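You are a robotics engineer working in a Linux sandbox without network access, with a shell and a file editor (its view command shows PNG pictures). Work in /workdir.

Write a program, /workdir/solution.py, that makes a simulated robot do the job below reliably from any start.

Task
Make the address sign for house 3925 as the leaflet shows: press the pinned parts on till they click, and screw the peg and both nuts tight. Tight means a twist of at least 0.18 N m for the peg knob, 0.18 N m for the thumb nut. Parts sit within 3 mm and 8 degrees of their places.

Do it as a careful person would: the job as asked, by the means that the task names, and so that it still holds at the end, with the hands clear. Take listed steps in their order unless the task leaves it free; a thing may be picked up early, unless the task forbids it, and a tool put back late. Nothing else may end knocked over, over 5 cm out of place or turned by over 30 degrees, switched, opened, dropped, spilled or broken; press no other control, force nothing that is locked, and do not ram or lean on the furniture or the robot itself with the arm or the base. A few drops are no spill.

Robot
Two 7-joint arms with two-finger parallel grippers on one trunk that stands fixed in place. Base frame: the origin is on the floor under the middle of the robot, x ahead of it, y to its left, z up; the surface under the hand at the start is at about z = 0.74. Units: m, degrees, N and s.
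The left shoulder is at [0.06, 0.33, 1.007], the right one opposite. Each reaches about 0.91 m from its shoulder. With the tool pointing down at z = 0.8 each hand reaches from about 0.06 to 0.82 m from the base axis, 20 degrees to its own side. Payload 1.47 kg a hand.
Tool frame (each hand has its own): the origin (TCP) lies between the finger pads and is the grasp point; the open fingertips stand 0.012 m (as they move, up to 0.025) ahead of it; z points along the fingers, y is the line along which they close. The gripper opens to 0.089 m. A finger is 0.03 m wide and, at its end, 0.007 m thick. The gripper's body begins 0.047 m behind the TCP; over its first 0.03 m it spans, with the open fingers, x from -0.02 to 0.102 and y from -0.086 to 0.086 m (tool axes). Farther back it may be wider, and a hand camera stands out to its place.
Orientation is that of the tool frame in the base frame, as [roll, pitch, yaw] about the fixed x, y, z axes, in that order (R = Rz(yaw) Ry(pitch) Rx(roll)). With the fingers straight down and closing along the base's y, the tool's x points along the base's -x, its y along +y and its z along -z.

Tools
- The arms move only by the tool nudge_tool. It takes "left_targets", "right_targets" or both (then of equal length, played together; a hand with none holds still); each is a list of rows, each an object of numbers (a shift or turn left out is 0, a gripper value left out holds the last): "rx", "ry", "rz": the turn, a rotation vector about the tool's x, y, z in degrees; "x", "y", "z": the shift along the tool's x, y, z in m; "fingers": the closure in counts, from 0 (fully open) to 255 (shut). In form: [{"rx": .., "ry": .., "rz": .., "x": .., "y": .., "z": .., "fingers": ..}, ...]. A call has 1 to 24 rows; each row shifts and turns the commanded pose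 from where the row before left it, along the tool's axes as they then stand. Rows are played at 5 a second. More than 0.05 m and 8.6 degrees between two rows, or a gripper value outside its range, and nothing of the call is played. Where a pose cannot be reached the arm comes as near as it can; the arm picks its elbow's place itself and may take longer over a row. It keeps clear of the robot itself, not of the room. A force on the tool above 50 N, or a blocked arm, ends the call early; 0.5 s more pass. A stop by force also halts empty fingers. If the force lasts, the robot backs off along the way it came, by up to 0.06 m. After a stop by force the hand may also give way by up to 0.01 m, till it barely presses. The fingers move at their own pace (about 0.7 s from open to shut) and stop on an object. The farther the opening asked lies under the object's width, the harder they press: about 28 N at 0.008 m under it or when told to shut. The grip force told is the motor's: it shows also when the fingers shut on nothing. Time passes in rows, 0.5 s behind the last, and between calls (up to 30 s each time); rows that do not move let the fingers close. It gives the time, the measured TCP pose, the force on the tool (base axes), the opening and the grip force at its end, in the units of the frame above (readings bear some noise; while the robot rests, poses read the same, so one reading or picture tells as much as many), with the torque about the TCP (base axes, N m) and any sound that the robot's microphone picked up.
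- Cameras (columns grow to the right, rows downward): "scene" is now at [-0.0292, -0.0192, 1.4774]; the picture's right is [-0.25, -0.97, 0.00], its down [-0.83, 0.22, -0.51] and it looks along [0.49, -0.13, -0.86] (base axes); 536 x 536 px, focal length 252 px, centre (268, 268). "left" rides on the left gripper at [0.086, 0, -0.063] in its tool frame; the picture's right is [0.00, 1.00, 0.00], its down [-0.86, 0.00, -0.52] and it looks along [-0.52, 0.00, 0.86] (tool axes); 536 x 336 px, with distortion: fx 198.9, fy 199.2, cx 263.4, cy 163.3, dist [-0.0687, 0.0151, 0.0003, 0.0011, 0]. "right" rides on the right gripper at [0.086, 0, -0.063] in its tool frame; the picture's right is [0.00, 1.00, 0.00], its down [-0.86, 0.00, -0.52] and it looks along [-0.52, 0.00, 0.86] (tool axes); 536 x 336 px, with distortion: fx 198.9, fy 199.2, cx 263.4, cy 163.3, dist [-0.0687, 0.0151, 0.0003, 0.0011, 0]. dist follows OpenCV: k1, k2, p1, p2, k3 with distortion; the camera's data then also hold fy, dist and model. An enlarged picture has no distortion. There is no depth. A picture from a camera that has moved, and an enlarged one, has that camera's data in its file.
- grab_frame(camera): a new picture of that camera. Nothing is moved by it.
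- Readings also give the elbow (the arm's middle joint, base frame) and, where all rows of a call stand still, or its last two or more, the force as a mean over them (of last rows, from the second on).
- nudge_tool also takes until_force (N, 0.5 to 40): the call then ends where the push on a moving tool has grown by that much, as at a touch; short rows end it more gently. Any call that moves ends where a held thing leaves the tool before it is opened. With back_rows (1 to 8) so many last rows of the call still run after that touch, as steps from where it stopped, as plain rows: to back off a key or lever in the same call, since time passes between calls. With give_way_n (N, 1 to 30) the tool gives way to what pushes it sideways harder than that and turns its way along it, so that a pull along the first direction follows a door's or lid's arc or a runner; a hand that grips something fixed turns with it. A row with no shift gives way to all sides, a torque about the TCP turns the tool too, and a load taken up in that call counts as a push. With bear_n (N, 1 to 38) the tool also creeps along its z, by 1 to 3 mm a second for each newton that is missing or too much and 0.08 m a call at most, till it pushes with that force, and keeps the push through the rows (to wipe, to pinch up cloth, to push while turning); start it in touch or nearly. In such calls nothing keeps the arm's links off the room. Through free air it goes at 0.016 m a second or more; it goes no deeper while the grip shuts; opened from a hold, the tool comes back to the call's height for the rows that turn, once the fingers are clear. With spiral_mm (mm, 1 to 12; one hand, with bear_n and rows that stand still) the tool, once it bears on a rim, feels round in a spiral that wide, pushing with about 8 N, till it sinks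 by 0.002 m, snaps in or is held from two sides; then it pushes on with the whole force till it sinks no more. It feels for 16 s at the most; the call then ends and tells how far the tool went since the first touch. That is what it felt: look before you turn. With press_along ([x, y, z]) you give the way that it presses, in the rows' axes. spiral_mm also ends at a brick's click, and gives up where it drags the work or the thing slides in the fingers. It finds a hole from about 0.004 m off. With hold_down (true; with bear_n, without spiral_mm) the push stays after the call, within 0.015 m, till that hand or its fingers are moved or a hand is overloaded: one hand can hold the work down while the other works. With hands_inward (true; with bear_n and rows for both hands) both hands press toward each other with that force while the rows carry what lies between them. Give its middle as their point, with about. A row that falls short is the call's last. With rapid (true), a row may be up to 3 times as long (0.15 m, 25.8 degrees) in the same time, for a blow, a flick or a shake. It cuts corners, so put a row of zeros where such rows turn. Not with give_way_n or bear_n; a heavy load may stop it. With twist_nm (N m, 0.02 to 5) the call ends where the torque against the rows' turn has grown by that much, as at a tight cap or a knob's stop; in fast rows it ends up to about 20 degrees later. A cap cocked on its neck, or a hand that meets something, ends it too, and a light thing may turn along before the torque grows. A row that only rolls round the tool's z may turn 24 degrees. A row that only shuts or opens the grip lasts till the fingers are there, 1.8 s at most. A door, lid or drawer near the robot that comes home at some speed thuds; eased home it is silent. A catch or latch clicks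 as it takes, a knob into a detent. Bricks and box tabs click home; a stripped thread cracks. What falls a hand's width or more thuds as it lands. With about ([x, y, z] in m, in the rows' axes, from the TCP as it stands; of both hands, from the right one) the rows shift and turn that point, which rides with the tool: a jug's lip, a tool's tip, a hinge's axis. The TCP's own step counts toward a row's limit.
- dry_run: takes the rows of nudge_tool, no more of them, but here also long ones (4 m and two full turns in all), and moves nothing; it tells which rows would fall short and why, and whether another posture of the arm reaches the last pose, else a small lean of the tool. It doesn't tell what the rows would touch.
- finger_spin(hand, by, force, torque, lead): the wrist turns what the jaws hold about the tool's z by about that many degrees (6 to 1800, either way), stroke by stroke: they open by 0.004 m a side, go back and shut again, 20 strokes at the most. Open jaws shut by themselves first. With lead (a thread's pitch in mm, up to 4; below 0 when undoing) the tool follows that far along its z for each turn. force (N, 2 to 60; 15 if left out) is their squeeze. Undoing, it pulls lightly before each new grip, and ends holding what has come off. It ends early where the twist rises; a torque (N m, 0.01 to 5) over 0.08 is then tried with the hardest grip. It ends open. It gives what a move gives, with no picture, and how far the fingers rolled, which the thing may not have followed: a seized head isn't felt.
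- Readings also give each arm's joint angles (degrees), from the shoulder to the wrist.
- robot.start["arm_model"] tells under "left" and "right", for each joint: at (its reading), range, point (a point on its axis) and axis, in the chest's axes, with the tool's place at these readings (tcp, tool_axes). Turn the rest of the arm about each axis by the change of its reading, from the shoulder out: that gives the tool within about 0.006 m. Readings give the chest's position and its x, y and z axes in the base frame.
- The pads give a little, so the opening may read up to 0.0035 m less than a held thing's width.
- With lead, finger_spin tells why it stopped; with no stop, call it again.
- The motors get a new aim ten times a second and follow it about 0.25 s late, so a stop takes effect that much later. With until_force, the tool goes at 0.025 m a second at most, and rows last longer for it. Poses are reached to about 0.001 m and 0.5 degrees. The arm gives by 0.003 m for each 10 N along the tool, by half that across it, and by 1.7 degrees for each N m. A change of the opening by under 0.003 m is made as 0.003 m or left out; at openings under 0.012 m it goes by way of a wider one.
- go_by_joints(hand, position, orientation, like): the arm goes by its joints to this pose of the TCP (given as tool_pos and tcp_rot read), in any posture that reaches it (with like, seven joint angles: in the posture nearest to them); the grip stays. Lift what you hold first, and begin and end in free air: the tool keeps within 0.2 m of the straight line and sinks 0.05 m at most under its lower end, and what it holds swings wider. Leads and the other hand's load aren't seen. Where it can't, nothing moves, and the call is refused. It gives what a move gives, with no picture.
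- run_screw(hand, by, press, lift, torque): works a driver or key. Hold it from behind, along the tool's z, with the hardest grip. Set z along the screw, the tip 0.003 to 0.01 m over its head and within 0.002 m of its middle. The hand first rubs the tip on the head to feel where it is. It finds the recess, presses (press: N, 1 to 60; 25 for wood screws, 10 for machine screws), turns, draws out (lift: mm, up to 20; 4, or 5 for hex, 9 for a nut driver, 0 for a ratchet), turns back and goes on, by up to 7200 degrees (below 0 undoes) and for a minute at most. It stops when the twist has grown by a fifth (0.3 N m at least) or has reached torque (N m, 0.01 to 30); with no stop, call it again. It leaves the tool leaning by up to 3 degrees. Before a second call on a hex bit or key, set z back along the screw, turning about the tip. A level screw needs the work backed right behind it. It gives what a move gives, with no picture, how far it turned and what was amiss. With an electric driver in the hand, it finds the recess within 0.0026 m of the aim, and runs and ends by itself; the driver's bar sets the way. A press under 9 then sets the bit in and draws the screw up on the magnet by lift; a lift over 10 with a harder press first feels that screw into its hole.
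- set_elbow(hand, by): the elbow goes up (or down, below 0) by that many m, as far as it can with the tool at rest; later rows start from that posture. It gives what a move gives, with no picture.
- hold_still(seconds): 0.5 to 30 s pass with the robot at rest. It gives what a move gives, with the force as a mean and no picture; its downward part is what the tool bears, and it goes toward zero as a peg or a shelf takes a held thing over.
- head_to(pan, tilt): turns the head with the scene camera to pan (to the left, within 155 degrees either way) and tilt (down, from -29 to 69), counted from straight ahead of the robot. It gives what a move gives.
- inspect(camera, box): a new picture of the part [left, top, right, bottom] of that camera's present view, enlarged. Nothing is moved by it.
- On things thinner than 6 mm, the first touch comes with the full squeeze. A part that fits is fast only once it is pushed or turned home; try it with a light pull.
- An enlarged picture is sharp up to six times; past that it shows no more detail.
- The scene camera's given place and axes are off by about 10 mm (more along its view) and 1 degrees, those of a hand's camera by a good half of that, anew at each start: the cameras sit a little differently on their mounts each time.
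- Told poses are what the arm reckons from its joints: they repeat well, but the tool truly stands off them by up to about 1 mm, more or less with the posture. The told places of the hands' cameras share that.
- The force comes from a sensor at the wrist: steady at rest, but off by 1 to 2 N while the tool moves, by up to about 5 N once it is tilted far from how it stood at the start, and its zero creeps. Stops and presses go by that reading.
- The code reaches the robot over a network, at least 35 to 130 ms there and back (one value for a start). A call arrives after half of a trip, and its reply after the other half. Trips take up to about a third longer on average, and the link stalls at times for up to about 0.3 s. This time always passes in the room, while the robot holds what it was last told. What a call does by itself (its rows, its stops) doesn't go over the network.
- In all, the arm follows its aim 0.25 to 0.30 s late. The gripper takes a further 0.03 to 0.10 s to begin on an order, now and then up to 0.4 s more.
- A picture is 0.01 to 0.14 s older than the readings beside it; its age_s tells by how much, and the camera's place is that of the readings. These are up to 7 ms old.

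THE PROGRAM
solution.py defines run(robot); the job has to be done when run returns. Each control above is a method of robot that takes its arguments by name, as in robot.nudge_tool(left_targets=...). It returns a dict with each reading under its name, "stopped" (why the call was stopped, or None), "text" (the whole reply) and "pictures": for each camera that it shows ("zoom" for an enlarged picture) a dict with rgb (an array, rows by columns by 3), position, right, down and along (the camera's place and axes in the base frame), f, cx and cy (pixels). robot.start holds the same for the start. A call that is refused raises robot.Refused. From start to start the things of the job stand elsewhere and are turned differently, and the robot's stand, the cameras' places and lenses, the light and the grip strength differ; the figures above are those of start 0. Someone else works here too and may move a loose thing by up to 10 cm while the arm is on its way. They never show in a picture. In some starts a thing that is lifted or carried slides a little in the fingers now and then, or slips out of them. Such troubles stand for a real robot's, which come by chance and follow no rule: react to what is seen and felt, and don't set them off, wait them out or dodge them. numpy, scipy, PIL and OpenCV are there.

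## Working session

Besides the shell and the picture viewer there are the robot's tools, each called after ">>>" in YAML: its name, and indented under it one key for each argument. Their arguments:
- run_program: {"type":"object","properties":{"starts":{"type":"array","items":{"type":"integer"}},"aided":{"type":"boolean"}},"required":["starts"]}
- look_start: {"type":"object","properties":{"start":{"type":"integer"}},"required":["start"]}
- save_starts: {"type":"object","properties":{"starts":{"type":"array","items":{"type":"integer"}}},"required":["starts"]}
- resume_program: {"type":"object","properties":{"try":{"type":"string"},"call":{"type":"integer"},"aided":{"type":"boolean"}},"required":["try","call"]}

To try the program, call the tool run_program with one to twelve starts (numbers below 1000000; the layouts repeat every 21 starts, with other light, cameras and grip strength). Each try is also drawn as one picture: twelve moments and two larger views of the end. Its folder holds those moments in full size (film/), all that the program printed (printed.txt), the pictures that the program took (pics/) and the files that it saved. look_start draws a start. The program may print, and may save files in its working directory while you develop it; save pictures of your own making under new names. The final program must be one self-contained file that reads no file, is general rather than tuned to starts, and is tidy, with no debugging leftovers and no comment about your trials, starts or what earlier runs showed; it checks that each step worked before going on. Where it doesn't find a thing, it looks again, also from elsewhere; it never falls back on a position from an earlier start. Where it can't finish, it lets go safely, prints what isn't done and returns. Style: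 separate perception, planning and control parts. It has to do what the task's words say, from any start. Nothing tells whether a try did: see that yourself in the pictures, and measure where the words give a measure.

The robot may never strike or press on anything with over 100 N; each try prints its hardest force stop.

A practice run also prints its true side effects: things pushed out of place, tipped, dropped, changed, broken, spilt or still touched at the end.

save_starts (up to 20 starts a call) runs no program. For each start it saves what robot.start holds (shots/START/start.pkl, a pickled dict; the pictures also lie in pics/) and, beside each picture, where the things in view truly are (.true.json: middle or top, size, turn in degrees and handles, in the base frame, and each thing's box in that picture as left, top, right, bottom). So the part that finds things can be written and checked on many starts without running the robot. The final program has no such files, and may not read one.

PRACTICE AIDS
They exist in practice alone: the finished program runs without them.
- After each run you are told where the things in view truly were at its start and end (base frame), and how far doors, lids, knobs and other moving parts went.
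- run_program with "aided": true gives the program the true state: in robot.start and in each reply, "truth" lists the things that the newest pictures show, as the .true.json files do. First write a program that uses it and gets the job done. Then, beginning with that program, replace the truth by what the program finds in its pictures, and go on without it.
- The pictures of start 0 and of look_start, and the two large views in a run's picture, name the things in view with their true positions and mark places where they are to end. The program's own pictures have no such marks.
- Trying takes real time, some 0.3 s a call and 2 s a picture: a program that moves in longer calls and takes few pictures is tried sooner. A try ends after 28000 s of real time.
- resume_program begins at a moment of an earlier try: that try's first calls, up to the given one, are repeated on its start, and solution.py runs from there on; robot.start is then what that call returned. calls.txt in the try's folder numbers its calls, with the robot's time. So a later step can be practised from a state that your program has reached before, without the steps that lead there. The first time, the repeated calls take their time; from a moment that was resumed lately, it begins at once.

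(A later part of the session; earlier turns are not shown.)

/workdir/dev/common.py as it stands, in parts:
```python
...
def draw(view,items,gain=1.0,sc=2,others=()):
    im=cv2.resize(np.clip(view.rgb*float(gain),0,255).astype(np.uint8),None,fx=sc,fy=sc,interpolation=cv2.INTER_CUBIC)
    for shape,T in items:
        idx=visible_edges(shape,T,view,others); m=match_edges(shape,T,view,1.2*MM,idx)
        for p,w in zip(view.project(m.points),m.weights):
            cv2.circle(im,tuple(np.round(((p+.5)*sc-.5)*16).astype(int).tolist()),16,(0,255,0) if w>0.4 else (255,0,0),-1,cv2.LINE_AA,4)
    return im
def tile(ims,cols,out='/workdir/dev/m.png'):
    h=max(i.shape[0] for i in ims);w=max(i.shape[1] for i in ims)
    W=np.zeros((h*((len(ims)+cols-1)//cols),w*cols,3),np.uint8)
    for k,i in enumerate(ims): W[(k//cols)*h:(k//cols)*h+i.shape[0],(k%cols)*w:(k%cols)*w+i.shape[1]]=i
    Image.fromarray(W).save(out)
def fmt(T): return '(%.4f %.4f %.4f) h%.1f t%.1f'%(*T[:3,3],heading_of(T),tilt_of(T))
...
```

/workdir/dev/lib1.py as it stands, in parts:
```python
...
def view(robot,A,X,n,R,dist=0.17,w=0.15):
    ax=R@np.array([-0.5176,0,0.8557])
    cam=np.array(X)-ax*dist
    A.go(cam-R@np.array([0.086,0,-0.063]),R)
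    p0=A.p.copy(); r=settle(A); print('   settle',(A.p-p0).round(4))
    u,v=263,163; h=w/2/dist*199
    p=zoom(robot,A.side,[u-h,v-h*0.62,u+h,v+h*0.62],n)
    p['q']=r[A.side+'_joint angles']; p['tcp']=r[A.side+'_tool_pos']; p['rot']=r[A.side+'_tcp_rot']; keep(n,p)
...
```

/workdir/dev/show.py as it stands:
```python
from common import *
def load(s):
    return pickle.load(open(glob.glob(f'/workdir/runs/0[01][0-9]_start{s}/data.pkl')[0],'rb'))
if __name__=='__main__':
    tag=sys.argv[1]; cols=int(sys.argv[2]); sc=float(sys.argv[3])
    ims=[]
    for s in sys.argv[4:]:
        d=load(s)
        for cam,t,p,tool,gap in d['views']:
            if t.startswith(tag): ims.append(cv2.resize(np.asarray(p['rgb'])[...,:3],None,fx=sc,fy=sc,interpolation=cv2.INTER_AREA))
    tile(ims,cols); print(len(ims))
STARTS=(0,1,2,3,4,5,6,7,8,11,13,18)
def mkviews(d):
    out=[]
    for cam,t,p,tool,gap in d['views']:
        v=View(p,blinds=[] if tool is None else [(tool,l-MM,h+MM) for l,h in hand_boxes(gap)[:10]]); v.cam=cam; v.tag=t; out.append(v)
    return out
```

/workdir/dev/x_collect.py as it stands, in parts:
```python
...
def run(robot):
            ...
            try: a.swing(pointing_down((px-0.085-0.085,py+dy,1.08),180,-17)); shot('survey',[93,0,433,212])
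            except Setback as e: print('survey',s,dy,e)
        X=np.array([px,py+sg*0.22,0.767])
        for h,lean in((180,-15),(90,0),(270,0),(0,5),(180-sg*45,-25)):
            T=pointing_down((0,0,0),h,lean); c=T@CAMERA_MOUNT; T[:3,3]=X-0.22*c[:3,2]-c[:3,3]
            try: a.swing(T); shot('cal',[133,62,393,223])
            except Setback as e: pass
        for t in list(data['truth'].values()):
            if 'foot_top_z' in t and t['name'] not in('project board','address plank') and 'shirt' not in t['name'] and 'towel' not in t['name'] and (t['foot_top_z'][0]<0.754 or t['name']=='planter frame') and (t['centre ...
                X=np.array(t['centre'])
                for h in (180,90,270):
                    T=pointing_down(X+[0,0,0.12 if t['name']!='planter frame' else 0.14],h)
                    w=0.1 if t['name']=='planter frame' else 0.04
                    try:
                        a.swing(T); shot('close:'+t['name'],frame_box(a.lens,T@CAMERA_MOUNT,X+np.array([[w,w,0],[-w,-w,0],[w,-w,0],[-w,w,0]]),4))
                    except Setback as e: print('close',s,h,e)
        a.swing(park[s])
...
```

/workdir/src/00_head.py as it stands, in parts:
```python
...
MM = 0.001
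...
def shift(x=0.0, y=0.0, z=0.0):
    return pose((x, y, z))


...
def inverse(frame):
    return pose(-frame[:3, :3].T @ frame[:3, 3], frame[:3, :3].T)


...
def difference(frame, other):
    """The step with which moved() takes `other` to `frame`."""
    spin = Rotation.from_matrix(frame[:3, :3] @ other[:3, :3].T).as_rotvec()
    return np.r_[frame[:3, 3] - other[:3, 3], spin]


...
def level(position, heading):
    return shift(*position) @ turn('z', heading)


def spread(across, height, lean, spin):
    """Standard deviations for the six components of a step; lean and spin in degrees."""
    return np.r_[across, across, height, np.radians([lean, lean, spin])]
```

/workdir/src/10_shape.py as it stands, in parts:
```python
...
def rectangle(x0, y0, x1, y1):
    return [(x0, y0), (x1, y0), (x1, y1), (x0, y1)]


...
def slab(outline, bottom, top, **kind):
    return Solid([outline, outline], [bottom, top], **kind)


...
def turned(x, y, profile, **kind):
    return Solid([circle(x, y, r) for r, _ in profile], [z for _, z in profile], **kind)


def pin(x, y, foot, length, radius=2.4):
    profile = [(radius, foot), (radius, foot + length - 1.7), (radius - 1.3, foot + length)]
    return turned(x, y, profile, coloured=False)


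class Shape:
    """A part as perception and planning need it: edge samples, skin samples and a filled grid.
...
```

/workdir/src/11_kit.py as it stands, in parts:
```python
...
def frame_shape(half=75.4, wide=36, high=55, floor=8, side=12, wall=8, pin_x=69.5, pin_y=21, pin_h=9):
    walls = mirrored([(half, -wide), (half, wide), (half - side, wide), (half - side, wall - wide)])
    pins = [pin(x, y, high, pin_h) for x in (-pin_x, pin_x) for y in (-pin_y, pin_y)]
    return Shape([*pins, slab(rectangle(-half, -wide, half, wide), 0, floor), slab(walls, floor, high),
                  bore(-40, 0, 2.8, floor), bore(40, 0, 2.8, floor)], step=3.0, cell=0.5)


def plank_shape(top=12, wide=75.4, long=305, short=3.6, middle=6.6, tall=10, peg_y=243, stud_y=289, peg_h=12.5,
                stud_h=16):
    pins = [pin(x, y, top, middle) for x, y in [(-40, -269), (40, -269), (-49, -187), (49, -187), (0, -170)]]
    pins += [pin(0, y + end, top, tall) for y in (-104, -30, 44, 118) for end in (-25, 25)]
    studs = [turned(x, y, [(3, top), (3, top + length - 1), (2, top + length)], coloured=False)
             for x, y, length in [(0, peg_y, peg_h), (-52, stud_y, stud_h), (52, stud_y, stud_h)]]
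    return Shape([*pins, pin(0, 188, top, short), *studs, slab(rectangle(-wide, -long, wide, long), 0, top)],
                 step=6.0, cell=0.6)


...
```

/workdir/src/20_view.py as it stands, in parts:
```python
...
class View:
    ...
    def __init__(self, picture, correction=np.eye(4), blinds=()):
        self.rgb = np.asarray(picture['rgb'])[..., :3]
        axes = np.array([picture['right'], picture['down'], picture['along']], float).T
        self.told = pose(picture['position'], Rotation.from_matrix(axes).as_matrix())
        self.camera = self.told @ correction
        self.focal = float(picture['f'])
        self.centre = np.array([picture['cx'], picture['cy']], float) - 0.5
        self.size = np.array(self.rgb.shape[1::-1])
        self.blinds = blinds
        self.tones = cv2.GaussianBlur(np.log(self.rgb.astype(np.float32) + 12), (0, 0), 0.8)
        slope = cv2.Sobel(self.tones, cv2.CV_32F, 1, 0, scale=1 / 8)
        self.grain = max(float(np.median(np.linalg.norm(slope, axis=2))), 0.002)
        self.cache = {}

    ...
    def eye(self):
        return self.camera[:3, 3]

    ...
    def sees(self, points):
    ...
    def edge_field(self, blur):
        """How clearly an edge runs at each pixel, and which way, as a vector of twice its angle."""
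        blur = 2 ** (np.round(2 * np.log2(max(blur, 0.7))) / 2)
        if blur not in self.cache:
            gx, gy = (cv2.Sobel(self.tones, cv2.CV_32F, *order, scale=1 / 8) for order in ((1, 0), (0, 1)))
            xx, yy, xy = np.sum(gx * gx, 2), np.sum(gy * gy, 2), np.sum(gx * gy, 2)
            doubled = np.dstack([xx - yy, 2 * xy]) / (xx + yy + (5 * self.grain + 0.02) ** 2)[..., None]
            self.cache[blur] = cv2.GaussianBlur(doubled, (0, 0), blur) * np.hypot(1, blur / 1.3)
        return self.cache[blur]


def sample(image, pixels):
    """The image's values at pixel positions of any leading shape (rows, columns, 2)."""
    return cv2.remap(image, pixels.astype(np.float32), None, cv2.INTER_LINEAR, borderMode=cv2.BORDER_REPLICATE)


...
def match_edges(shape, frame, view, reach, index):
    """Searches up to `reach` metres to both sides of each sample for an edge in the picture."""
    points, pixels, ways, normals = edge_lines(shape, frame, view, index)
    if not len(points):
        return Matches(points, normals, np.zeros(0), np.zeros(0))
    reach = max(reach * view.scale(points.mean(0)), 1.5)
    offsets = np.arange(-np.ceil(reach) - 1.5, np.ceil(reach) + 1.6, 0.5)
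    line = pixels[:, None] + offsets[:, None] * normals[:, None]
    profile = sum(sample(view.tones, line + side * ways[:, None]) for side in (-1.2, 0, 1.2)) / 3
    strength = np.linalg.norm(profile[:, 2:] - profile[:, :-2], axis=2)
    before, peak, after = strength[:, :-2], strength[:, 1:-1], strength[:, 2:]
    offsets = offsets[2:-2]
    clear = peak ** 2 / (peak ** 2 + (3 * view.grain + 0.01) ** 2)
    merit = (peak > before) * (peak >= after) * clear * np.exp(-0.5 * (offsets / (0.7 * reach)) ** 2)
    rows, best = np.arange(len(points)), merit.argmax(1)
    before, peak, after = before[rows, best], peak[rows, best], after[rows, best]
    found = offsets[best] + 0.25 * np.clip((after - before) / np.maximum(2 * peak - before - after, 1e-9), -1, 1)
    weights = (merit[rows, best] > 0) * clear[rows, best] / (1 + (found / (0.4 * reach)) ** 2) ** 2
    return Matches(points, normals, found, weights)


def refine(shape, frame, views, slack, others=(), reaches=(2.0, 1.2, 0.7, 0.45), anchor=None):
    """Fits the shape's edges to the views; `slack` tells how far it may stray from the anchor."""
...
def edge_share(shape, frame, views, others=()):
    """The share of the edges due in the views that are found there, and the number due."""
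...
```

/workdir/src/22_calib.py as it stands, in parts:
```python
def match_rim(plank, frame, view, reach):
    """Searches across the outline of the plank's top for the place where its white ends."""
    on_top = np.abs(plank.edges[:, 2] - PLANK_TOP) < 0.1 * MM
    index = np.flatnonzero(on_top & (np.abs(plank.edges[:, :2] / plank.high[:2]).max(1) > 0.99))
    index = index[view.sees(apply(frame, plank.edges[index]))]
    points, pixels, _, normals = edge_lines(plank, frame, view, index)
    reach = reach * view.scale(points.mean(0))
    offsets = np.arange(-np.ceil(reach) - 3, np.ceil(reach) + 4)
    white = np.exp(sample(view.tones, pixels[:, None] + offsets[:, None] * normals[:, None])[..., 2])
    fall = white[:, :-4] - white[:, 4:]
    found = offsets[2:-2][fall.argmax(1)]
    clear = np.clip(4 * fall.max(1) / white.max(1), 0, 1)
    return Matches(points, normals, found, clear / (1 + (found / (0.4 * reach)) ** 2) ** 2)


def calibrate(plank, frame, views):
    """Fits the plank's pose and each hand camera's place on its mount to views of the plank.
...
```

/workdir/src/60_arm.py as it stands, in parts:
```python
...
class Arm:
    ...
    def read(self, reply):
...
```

View /workdir/dev/m.png

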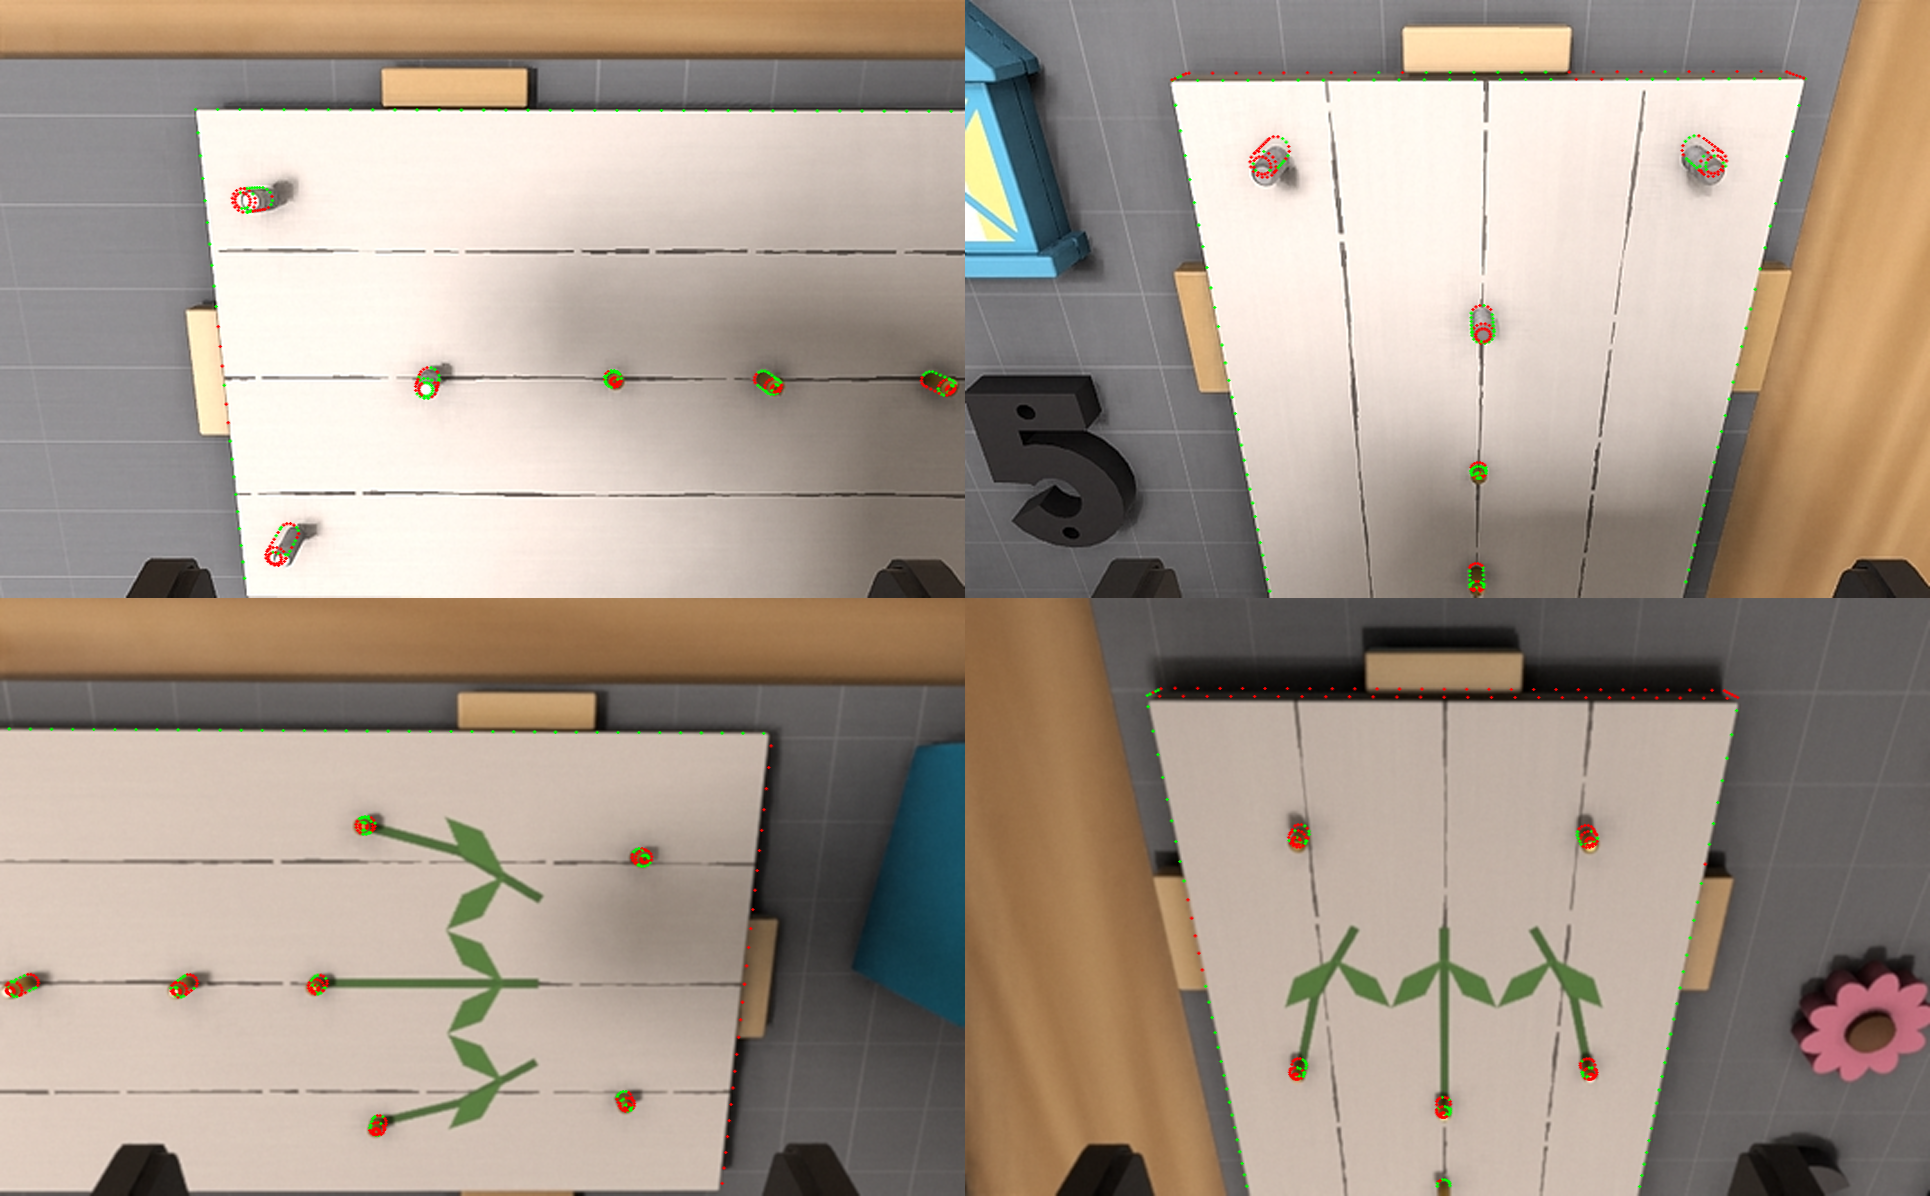

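```bash
cd /workdir; python3 - <<'E'
s=open('src/20_view.py').read()
s=s.replace('''        self.tones = cv2.GaussianBlur(np.log(self.rgb.astype(np.float32) + 12), (0, 0), 0.8)
        slope = cv2.Sobel(self.tones, cv2.CV_32F, 1, 0, scale=1 / 8)
''','''        self.tones = cv2.GaussianBlur(self.rgb.astype(np.float32) + 12, (0, 0), 0.8)
        slope = cv2.Sobel(np.log(self.tones), cv2.CV_32F, 1, 0, scale=1 / 8)
''')
s=s.replace('''            gx, gy = (cv2.Sobel(self.tones, cv2.CV_32F, *order, scale=1 / 8) for order in ((1, 0), (0, 1)))
            xx, yy, xy = np.sum(gx * gx, 2), np.sum(gy * gy, 2), np.sum(gx * gy, 2)
            doubled = np.dstack([xx - yy, 2 * xy]) / (xx + yy + (5 * self.grain + 0.02) ** 2)[..., None]
            self.cache[blur] = cv2.GaussianBlur(doubled, (0, 0), blur) * np.hypot(1, blur / 1.3)
''','''            doubled = edge_vectors(self.tones, 5 * self.grain + 0.02)
            self.cache[blur] = cv2.GaussianBlur(doubled, (0, 0), blur) * np.hypot(1, blur / 1.3)
''')
s=s.replace('''def sample(image, pixels):''','''def edge_vectors(tones, faint):
    """Per pixel, twice the angle of the slope as a vector that nears length 1 on clear edges."""
    gx, gy = (cv2.Sobel(tones, cv2.CV_32F, *order, scale=1 / 8) / tones for order in ((1, 0), (0, 1)))
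    xx, yy, xy = np.sum(gx * gx, 2), np.sum(gy * gy, 2), np.sum(gx * gy, 2)
    return np.dstack([xx - yy, 2 * xy]) / (xx + yy + faint ** 2)[..., None]


def sample(image, pixels):''')
s=s.replace('''    strength = np.linalg.norm(profile[:, 2:] - profile[:, :-2], axis=2)
''','''    steps = profile[:, 2:] - profile[:, :-2]
    strength = np.linalg.norm(steps, axis=2)
    contrast = np.linalg.norm(steps / profile[:, 1:-1], axis=2)[:, 1:-1]
''').replace('clear = peak ** 2 / (peak ** 2 + (3','clear = contrast ** 2 / (contrast ** 2 + (3')
open('src/20_view.py','w').write(s)
s=open('src/22_calib.py').read()
s=s.replace("np.exp(sample(view.tones, pixels[:, None] + offsets[:, None] * normals[:, None])[..., 2])","sample(view.tones, pixels[:, None] + offsets[:, None] * normals[:, None])[..., 2]")
open('src/22_calib.py','w').write(s)
E
cd dev; cat > t6.py <<'E'
from show import *
P=Shape([slab(rectangle(-75.5,-305,75.5,305),0,12)],step=3.0,cell=0.6)
cal={}
for s in STARTS:
    d=load(s); V=mkviews(d); T0=level((*d['plank'],0.755),0)
    vs={c:[v for v in V if v.cam==c and v.tag in('survey','cal')] for c in('left','right')}
    T,C=calibrate(P,T0,vs); cal[s]=(T,vs)
    print(s,(difference(T,T0)*1000).round(1),*[(difference(C[c],np.eye(4))*1000).round(1) for c in C], '%.2f'%min(edge_share(P,T,[v])[0] for c in vs for v in vs[c]))
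pins=[(-40,-269,6.6),(40,-269,6.6),(-49,-187,6.6),(49,-187,6.6),(0,-170,6.6),(0,-129,10),(0,-79,10),(0,93,10),(0,143,10),(0,188,3.6),(0,243,12.5),(-52,287,16),(52,287,16)]
for x,y,h in pins:
    res=[]
    for r,ch in ([(3,0.5),(3,1),(2.8,0.5)] if y>200 else [(2.4,1.7),(2.5,1.0),(2.6,1.0)]):
      for dh in (-3,-2,-1,0,1):
        S=Shape([turned(0,0,[(r,0),(r,h+dh-ch),(r-min(ch,1.3),h+dh)])],step=0.7,cell=0.2) if h+dh>ch+0.5 else None
        if S is None: continue
        o=[]
        for s in STARTS:
            T,vs=cal[s]; F=T@shift(x*MM,y*MM,12*MM); vv=[v for c in vs for v in vs[c] if v.tag=='cal' and v.sees(F[None,:3,3])[0]]
            if len(vv)<3: continue
            G=refine(S,F,vv,spread(.002,1e-5,.01,.01),reaches=(1.5,0.7)); o.append([*(inverse(T)@G)[:2,3]*1000,edge_share(S,G,vv)[0]])
        if o: o=np.array(o); res.append((o[:,2].mean().round(3),r,ch,h+dh,np.median(o[:,:2],0).round(2),o[:,:2].std(0).round(2)))
    res.sort(key=lambda r:-r[0]); print((x,y,h),*res[:2])
E
python3 t6.py
```

```text
0 [ 0.1  0.1 -0.6  0.1  0.7 -1.1] [ 4.3 -3.1  5.3 -1.7 -8.1  6.3] [-0.3  1.7  1.1 -6.   0.9 -5.3] 0.46
1 [ 0.3  0.2 -0.9  0.7 -0.4 -0.7] [ 0.7 -0.1 -0.8 -3.   0.8 -4.5] [-0.1  4.5  0.6  1.4 -8.5 -5.9] 0.47
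2 [ 0.2  1.1  1.2 -1.5 -1.4 -1.6] [ -0.5   2.7 -10.   -6.    1.9   8. ] [ 0.6  1.1 -2.   5.3 -2.2  8.7] 0.42
3 [-0.1  0.4 -0.1  0.  -0.2 -0.7] [-0.  -2.1  6.1  6.6 -7.2 -4.2] [-0.4 -0.9  4.5  4.3 -7.3  3. ] 0.52
4 [ 0.2  0.4 -0.2 -0.8 -1.4  2.5] [  6.1  -0.3 -13.   -6.2  -1.1  -6. ] [-4.8  6.8  5.   2.5 -0.3 -5.7] 0.43
5 [ 0.3 -0.1  0.7  0.5 -0.4 -2.5] [-6.7 -1.1  7.   4.7 -6.  -1.1] [ 0.5 -1.7 -5.1 -0.6  8.1  0.8] 0.47
6 [-0.5  0.3 -0.4  0.4  0.8  1.6] [ 0.4 -1.5  0.7 -1.8  3.4  3.5] [  2.1   3.5   4.6 -13.6  -1.3   5.1] 0.46
7 [-0.8  0.5 -0.9  0.7  3.1 -0.5] [-5.6  6.4 15.7 -1.1  0.8 -2.2] [-0.4 -2.5 -5.3 -6.1  3.1 -2.3] 0.49
8 [-0.   0.9  0.1  1.2 -1.1  0.6] [-0.8  4.3  3.7  2.5 -0.5 -4.2] [-2.1 -1.6 16.9  0.4 -8.  -4.9] 0.35
11 [ 0.5 -0.4 -0.2  0.2 -1.6  1.4] [ 0.2 -0.2  9.2  2.2  2.5 -6.9] [-3.6 -7.2 -4.8 -1.4 -3.2 -7.7] 0.56
13 [-0.6 -0.3  0.1  1.   1.7  0.3] [ -6.5   4.6 -11.4   1.5  11.   -1.3] [  1.9  -4.  -11.   -5.5   3.6   8.1] 0.58
18 [ 0.2  0.  -0.3 -0.3 -0.9  0.9] [-4.1 -5.1  2.6 -9.  -8.6  6. ] [-1.2  2.4 10.5 -7.8 -3.3 -1.3] 0.56
(-40, -269, 6.6) (np.float64(0.573), 2.5, 1.0, 7.6, array([ -40.03, -269.22]), array([0.07, 0.3 ])) (np.float64(0.572), 2.4, 1.7, 7.6, array([ -40.08, -269.19]), array([0.08, 0.25]))
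(40, -269, 6.6) (np.float64(0.56), 2.5, 1.0, 7.6, array([  40.03, -269.18]), array([0.07, 0.3 ])) (np.float64(0.546), 2.4, 1.7, 7.6, array([  40.08, -269.18]), array([0.07, 0.3 ]))
(-49, -187, 6.6) (np.float64(0.613), 2.4, 1.7, 7.6, array([ -49.03, -187.15]), array([0.08, 0.33])) (np.float64(0.545), 2.5, 1.0, 7.6, array([ -49.05, -187.18]), array([0.09, 0.31]))
(49, -187, 6.6) (np.float64(0.635), 2.4, 1.7, 7.6, array([  49.04, -187.08]), array([0.03, 0.33])) (np.float64(0.571), 2.4, 1.7, 6.6, array([  49.09, -187.03]), array([0.04, 0.32]))
(0, -170, 6.6) (np.float64(0.65), 2.4, 1.7, 7.6, array([   0.04, -170.13]), array([0.05, 0.28])) (np.float64(0.589), 2.4, 1.7, 6.6, array([   0.03, -170.01]), array([0.05, 0.25]))
(0, -129, 10) (np.float64(0.673), 2.4, 1.7, 11, array([   0.04, -129.04]), array([0.07, 0.35])) (np.float64(0.619), 2.4, 1.7, 10, array([  -0.01, -128.97]), array([0.07, 0.3 ]))
(0, -79, 10) (np.float64(0.709), 2.4, 1.7, 11, array([ -0.1 , -78.67]), array([0.1 , 0.41])) (np.float64(0.631), 2.5, 1.0, 11, array([ -0.11, -78.57]), array([0.12, 0.45]))
(0, 93, 10) (np.float64(0.693), 2.4, 1.7, 11, array([ 0.03, 92.99]), array([0.07, 0.34])) (np.float64(0.597), 2.5, 1.0, 10, array([ 0.01, 92.78]), array([0.08, 0.33]))
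(0, 143, 10) (np.float64(0.711), 2.4, 1.7, 11, array([  0.01, 143.01]), array([0.05, 0.34])) (np.float64(0.628), 2.5, 1.0, 11, array([ -0.02, 143.  ]), array([0.06, 0.3 ]))
(0, 188, 3.6) (np.float64(0.548), 2.5, 1.0, 4.6, array([  0.05, 188.02]), array([0.05, 0.26])) (np.float64(0.519), 2.4, 1.7, 4.6, array([  0.05, 188.  ]), array([0.06, 0.29]))
(0, 243, 12.5) (np.float64(0.608), 3, 1, 12.5, array([ -0.  , 243.06]), array([0.06, 0.28])) (np.float64(0.568), 3, 1, 11.5, array([  0.01, 243.08]), array([0.07, 0.28]))
(-52, 287, 16) (np.float64(0.647), 3, 1, 16, array([-52.08, 287.09]), array([0.09, 0.3 ])) (np.float64(0.626), 3, 1, 17, array([-52.08, 287.08]), array([0.1, 0.3]))
(52, 287, 16) (np.float64(0.653), 3, 1, 16, array([ 52.04, 287.06]), array([0.06, 0.23])) (np.float64(0.64), 3, 1, 17, array([ 52.02, 287.  ]), array([0.08, 0.23]))
```

```bash
cd /workdir; python3 - <<'E'
s=open('src/11_kit.py').read()
i=s.index('def plank_shape')
s=s[:i]+'''def plank_shape():
    pins = [pin(x, y, 12, 7.6) for x, y in [(-40, -269), (40, -269), (-49, -187), (49, -187), (0, -170)]]
    pins += [pin(0, y + end, 12, 11) for y in (-104, -30, 44, 118) for end in (-25, 25)]
    studs = [turned(x, y, [(3, 12), (3, 11 + length), (2, 12 + length)], coloured=False)
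             for x, y, length in [(0, 243, 12.5), (-52, 287, 16), (52, 287, 16)]]
    return Shape([*pins, pin(0, 188, 12, 4.6), *studs, slab(rectangle(-75.5, -305, 75.5, 305), 0, 12)],
                 step=4.0, cell=0.6)


PLANK_TOP = 12 * MM


'''
open('src/11_kit.py','w').write(s)
E
cd dev; cat > t7.py <<'E'
from show import *
P=plank_shape(); cal={}
for s in STARTS:
    d=load(s); V=mkviews(d); T0=level((*d['plank'],0.755),0)
    vs={c:[v for v in V if v.cam==c and v.tag in('survey','cal')] for c in('left','right')}
    T,C=calibrate(P,T0,vs); cal[s]=(T,C)
    print(s,(difference(T,T0)*1000).round(1),*[(difference(C[c],np.eye(4))*1000).round(1) for c in C], '%.2f'%min(edge_share(P,T,[v])[0] for c in vs for v in vs[c]))
pickle.dump(cal,open('cal.pkl','wb'))
E
python3 t7.py; cat >> show.py <<'E'
def calibrated(s):
    d=load(s); V=mkviews(d); T,C=pickle.load(open('/workdir/dev/cal.pkl','rb'))[s]
    for v in V:
        if v.cam in C: v.camera=v.told@C[v.cam]
    return d,V,T
E
cat > t8.py <<'E'
from show import *
data={}
for s in (3,5,7,11,18,13):
    d,V,T=calibrated(s); t=[t for t in d['truth'].values() if t['name']=='planter frame'][0]; print(s,t)
    vv=[v for v in V if v.tag=='close:planter frame']; S=frame_shape(); best=None
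    for h in (90,-90):
        F=refine(S,level((*t['centre'][:2],t['foot_top_z'][0]),t['yaw']+h),vv,spread(.005,.003,2,3),reaches=(5,3,2,1.2,.7,.45)); e=edge_share(S,F,vv)[0]
        if best is None or e>best[0]: best=(e,F)
    print('  ',best[0],fmt(best[1])); data[s]=(best[1],vv)
base=dict(half=75.4, wide=36, high=55, floor=8, side=12, wall=8, pin_x=69.5, pin_y=21, pin_h=9)
def sc(p):
    S=frame_shape(**p); return np.mean([edge_share(S,refine(S,F,vv,spread(.005,.003,2,3),reaches=(1.2,.6)),vv)[0] for F,vv in data.values()])
b=sc(base); print(b)
for it in range(2):
  for k in base:
    for dlt in (-1,-.5,.5,1):
        p=dict(base); p[k]+=dlt; e=sc(p)
        if e>b+0.001: b=e; base=p
  print(b,base)
S=frame_shape(**base)
tile([draw(v,[(S,refine(S,data[s][0],data[s][1],spread(.005,.003,2,3)))],1.3,1.7) for s in (18,5) for v in data[s][1][1:]],2)
E
python3 t8.py
```

```text
0 [ 0.1  0.1 -0.7  0.   0.7 -1.1] [ 4.2 -3.3  5.4 -2.4 -8.1  5.9] [-0.3  1.6  1.1 -6.2  0.7 -5.3] 0.43
1 [ 0.3  0.2 -0.8  0.9 -0.4 -0.7] [ 0.8 -0.1 -0.8 -2.9  0.7 -4.8] [-0.   4.5  0.6  1.2 -9.1 -6.2] 0.39
2 [ 0.2  0.6  1.6 -1.1 -0.9 -1.6] [ -0.8   2.7 -10.4  -6.2   3.    8.4] [ 0.4  1.5 -2.2  6.  -0.9  9.1] 0.38
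3 [-0.1  0.4 -0.2  0.4  0.7 -0.8] [ 0.1 -2.1  6.2  6.7 -7.5 -4.4] [-0.4 -1.   4.7  4.1 -8.   3. ] 0.43
4 [ 0.3  0.3 -0.2 -0.9 -1.3  2.5] [  6.1  -0.4 -12.9  -6.2  -0.8  -6.1] [-4.8  6.8  4.9  2.6 -0.5 -5.7] 0.43
5 [ 0.2 -0.1  1.3 -0.3 -0.9 -2.6] [-6.7 -0.9  6.9  5.2 -5.9 -1.3] [ 0.9 -1.3 -5.9 -0.3  7.   0.2] 0.34
6 [-0.5  0.2 -0.2  0.1  1.3  1.5] [ 0.1 -1.5  0.9 -1.5  4.5  3.9] [  2.1   3.7   4.5 -13.3  -1.5   5. ] 0.41
7 [-0.8  0.5 -0.9  1.   3.  -0.4] [-5.5  6.4 15.6 -0.9  0.4 -2.6] [-0.3 -2.5 -5.4 -6.1  2.6 -2.9] 0.46
8 [ 0.   0.8 -0.   0.9 -0.2  0.6] [-0.7  4.3  3.9  2.5 -0.6 -4.4] [-1.9 -1.7 16.9  0.4 -8.9 -5.3] 0.40
11 [ 0.5 -0.3 -0.7  0.9 -1.3  1.4] [ 0.4 -0.5  9.4  1.5  2.  -7.4] [-3.8 -7.6 -4.1 -1.6 -3.1 -7.4] 0.50
13 [-0.6 -0.4  0.2  1.2  1.7  0.3] [ -6.6   4.7 -11.2   1.7  11.3  -1.3] [  1.8  -4.2 -11.1  -5.9   3.6   8. ] 0.44
18 [ 0.2 -0.  -0.1 -0.8 -0.6  0.8] [-4.2 -5.   2.7 -8.7 -8.4  6. ] [-1.3  2.5 10.3 -7.6 -3.2 -1.4] 0.47
3 {'name': 'planter frame', 'centre': [0.603, -0.57, 0.787], 'size': [0.072, 0.151, 0.064], 'yaw': 34.0, 'tilt': 0, 'foot_top_z': [0.755, 0.819]}
   0.6397428644349411 (0.6029 -0.5695 0.7554) h124.0 t0.2
5 {'name': 'planter frame', 'centre': [0.702, -0.45, 0.787], 'size': [0.072, 0.151, 0.064], 'yaw': -8.0, 'tilt': 0, 'foot_top_z': [0.755, 0.819]}
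   0.4987029753375751 (0.7024 -0.4491 0.7574) h82.3 t0.1
7 {'name': 'planter frame', 'centre': [0.556, -0.463, 0.787], 'size': [0.072, 0.151, 0.064], 'yaw': -22.0, 'tilt': 0, 'foot_top_z': [0.755, 0.819]}
   0.616947168594302 (0.5550 -0.4624 0.7547) h67.5 t0.2
11 {'name': 'planter frame', 'centre': [0.677, -0.433, 0.787], 'size': [0.072, 0.151, 0.064], 'yaw': -33.0, 'tilt': 0, 'foot_top_z': [0.755, 0.819]}
   0.6107057801993085 (0.6777 -0.4334 0.7547) h57.2 t0.2
18 {'name': 'planter frame', 'centre': [0.565, -0.41, 0.787], 'size': [0.072, 0.151, 0.064], 'yaw': -90.0, 'tilt': 0, 'foot_top_z': [0.755, 0.819]}
   0.5692431949391322 (0.5652 -0.4099 0.7554) h-0.0 t0.2
13 {'name': 'planter frame', 'centre': [0.614, -0.568, 0.772], 'size': [0.072, 0.151, 0.064], 'yaw': 89.0, 'tilt': 0, 'foot_top_z': [0.74, 0.804]}
   0.585743208435276 (0.6128 -0.5685 0.7409) h178.9 t0.1
0.5865821112601225
0.6141422374738152 {'half': 75.4, 'wide': 36, 'high': 55.5, 'floor': 8, 'side': 11.5, 'wall': 8, 'pin_x': 69.5, 'pin_y': 21, 'pin_h': 8.5}
0.6171217411660112 {'half': 75.4, 'wide': 36, 'high': 56.0, 'floor': 8, 'side': 11.5, 'wall': 8, 'pin_x': 69.5, 'pin_y': 21, 'pin_h': 8.5}
```

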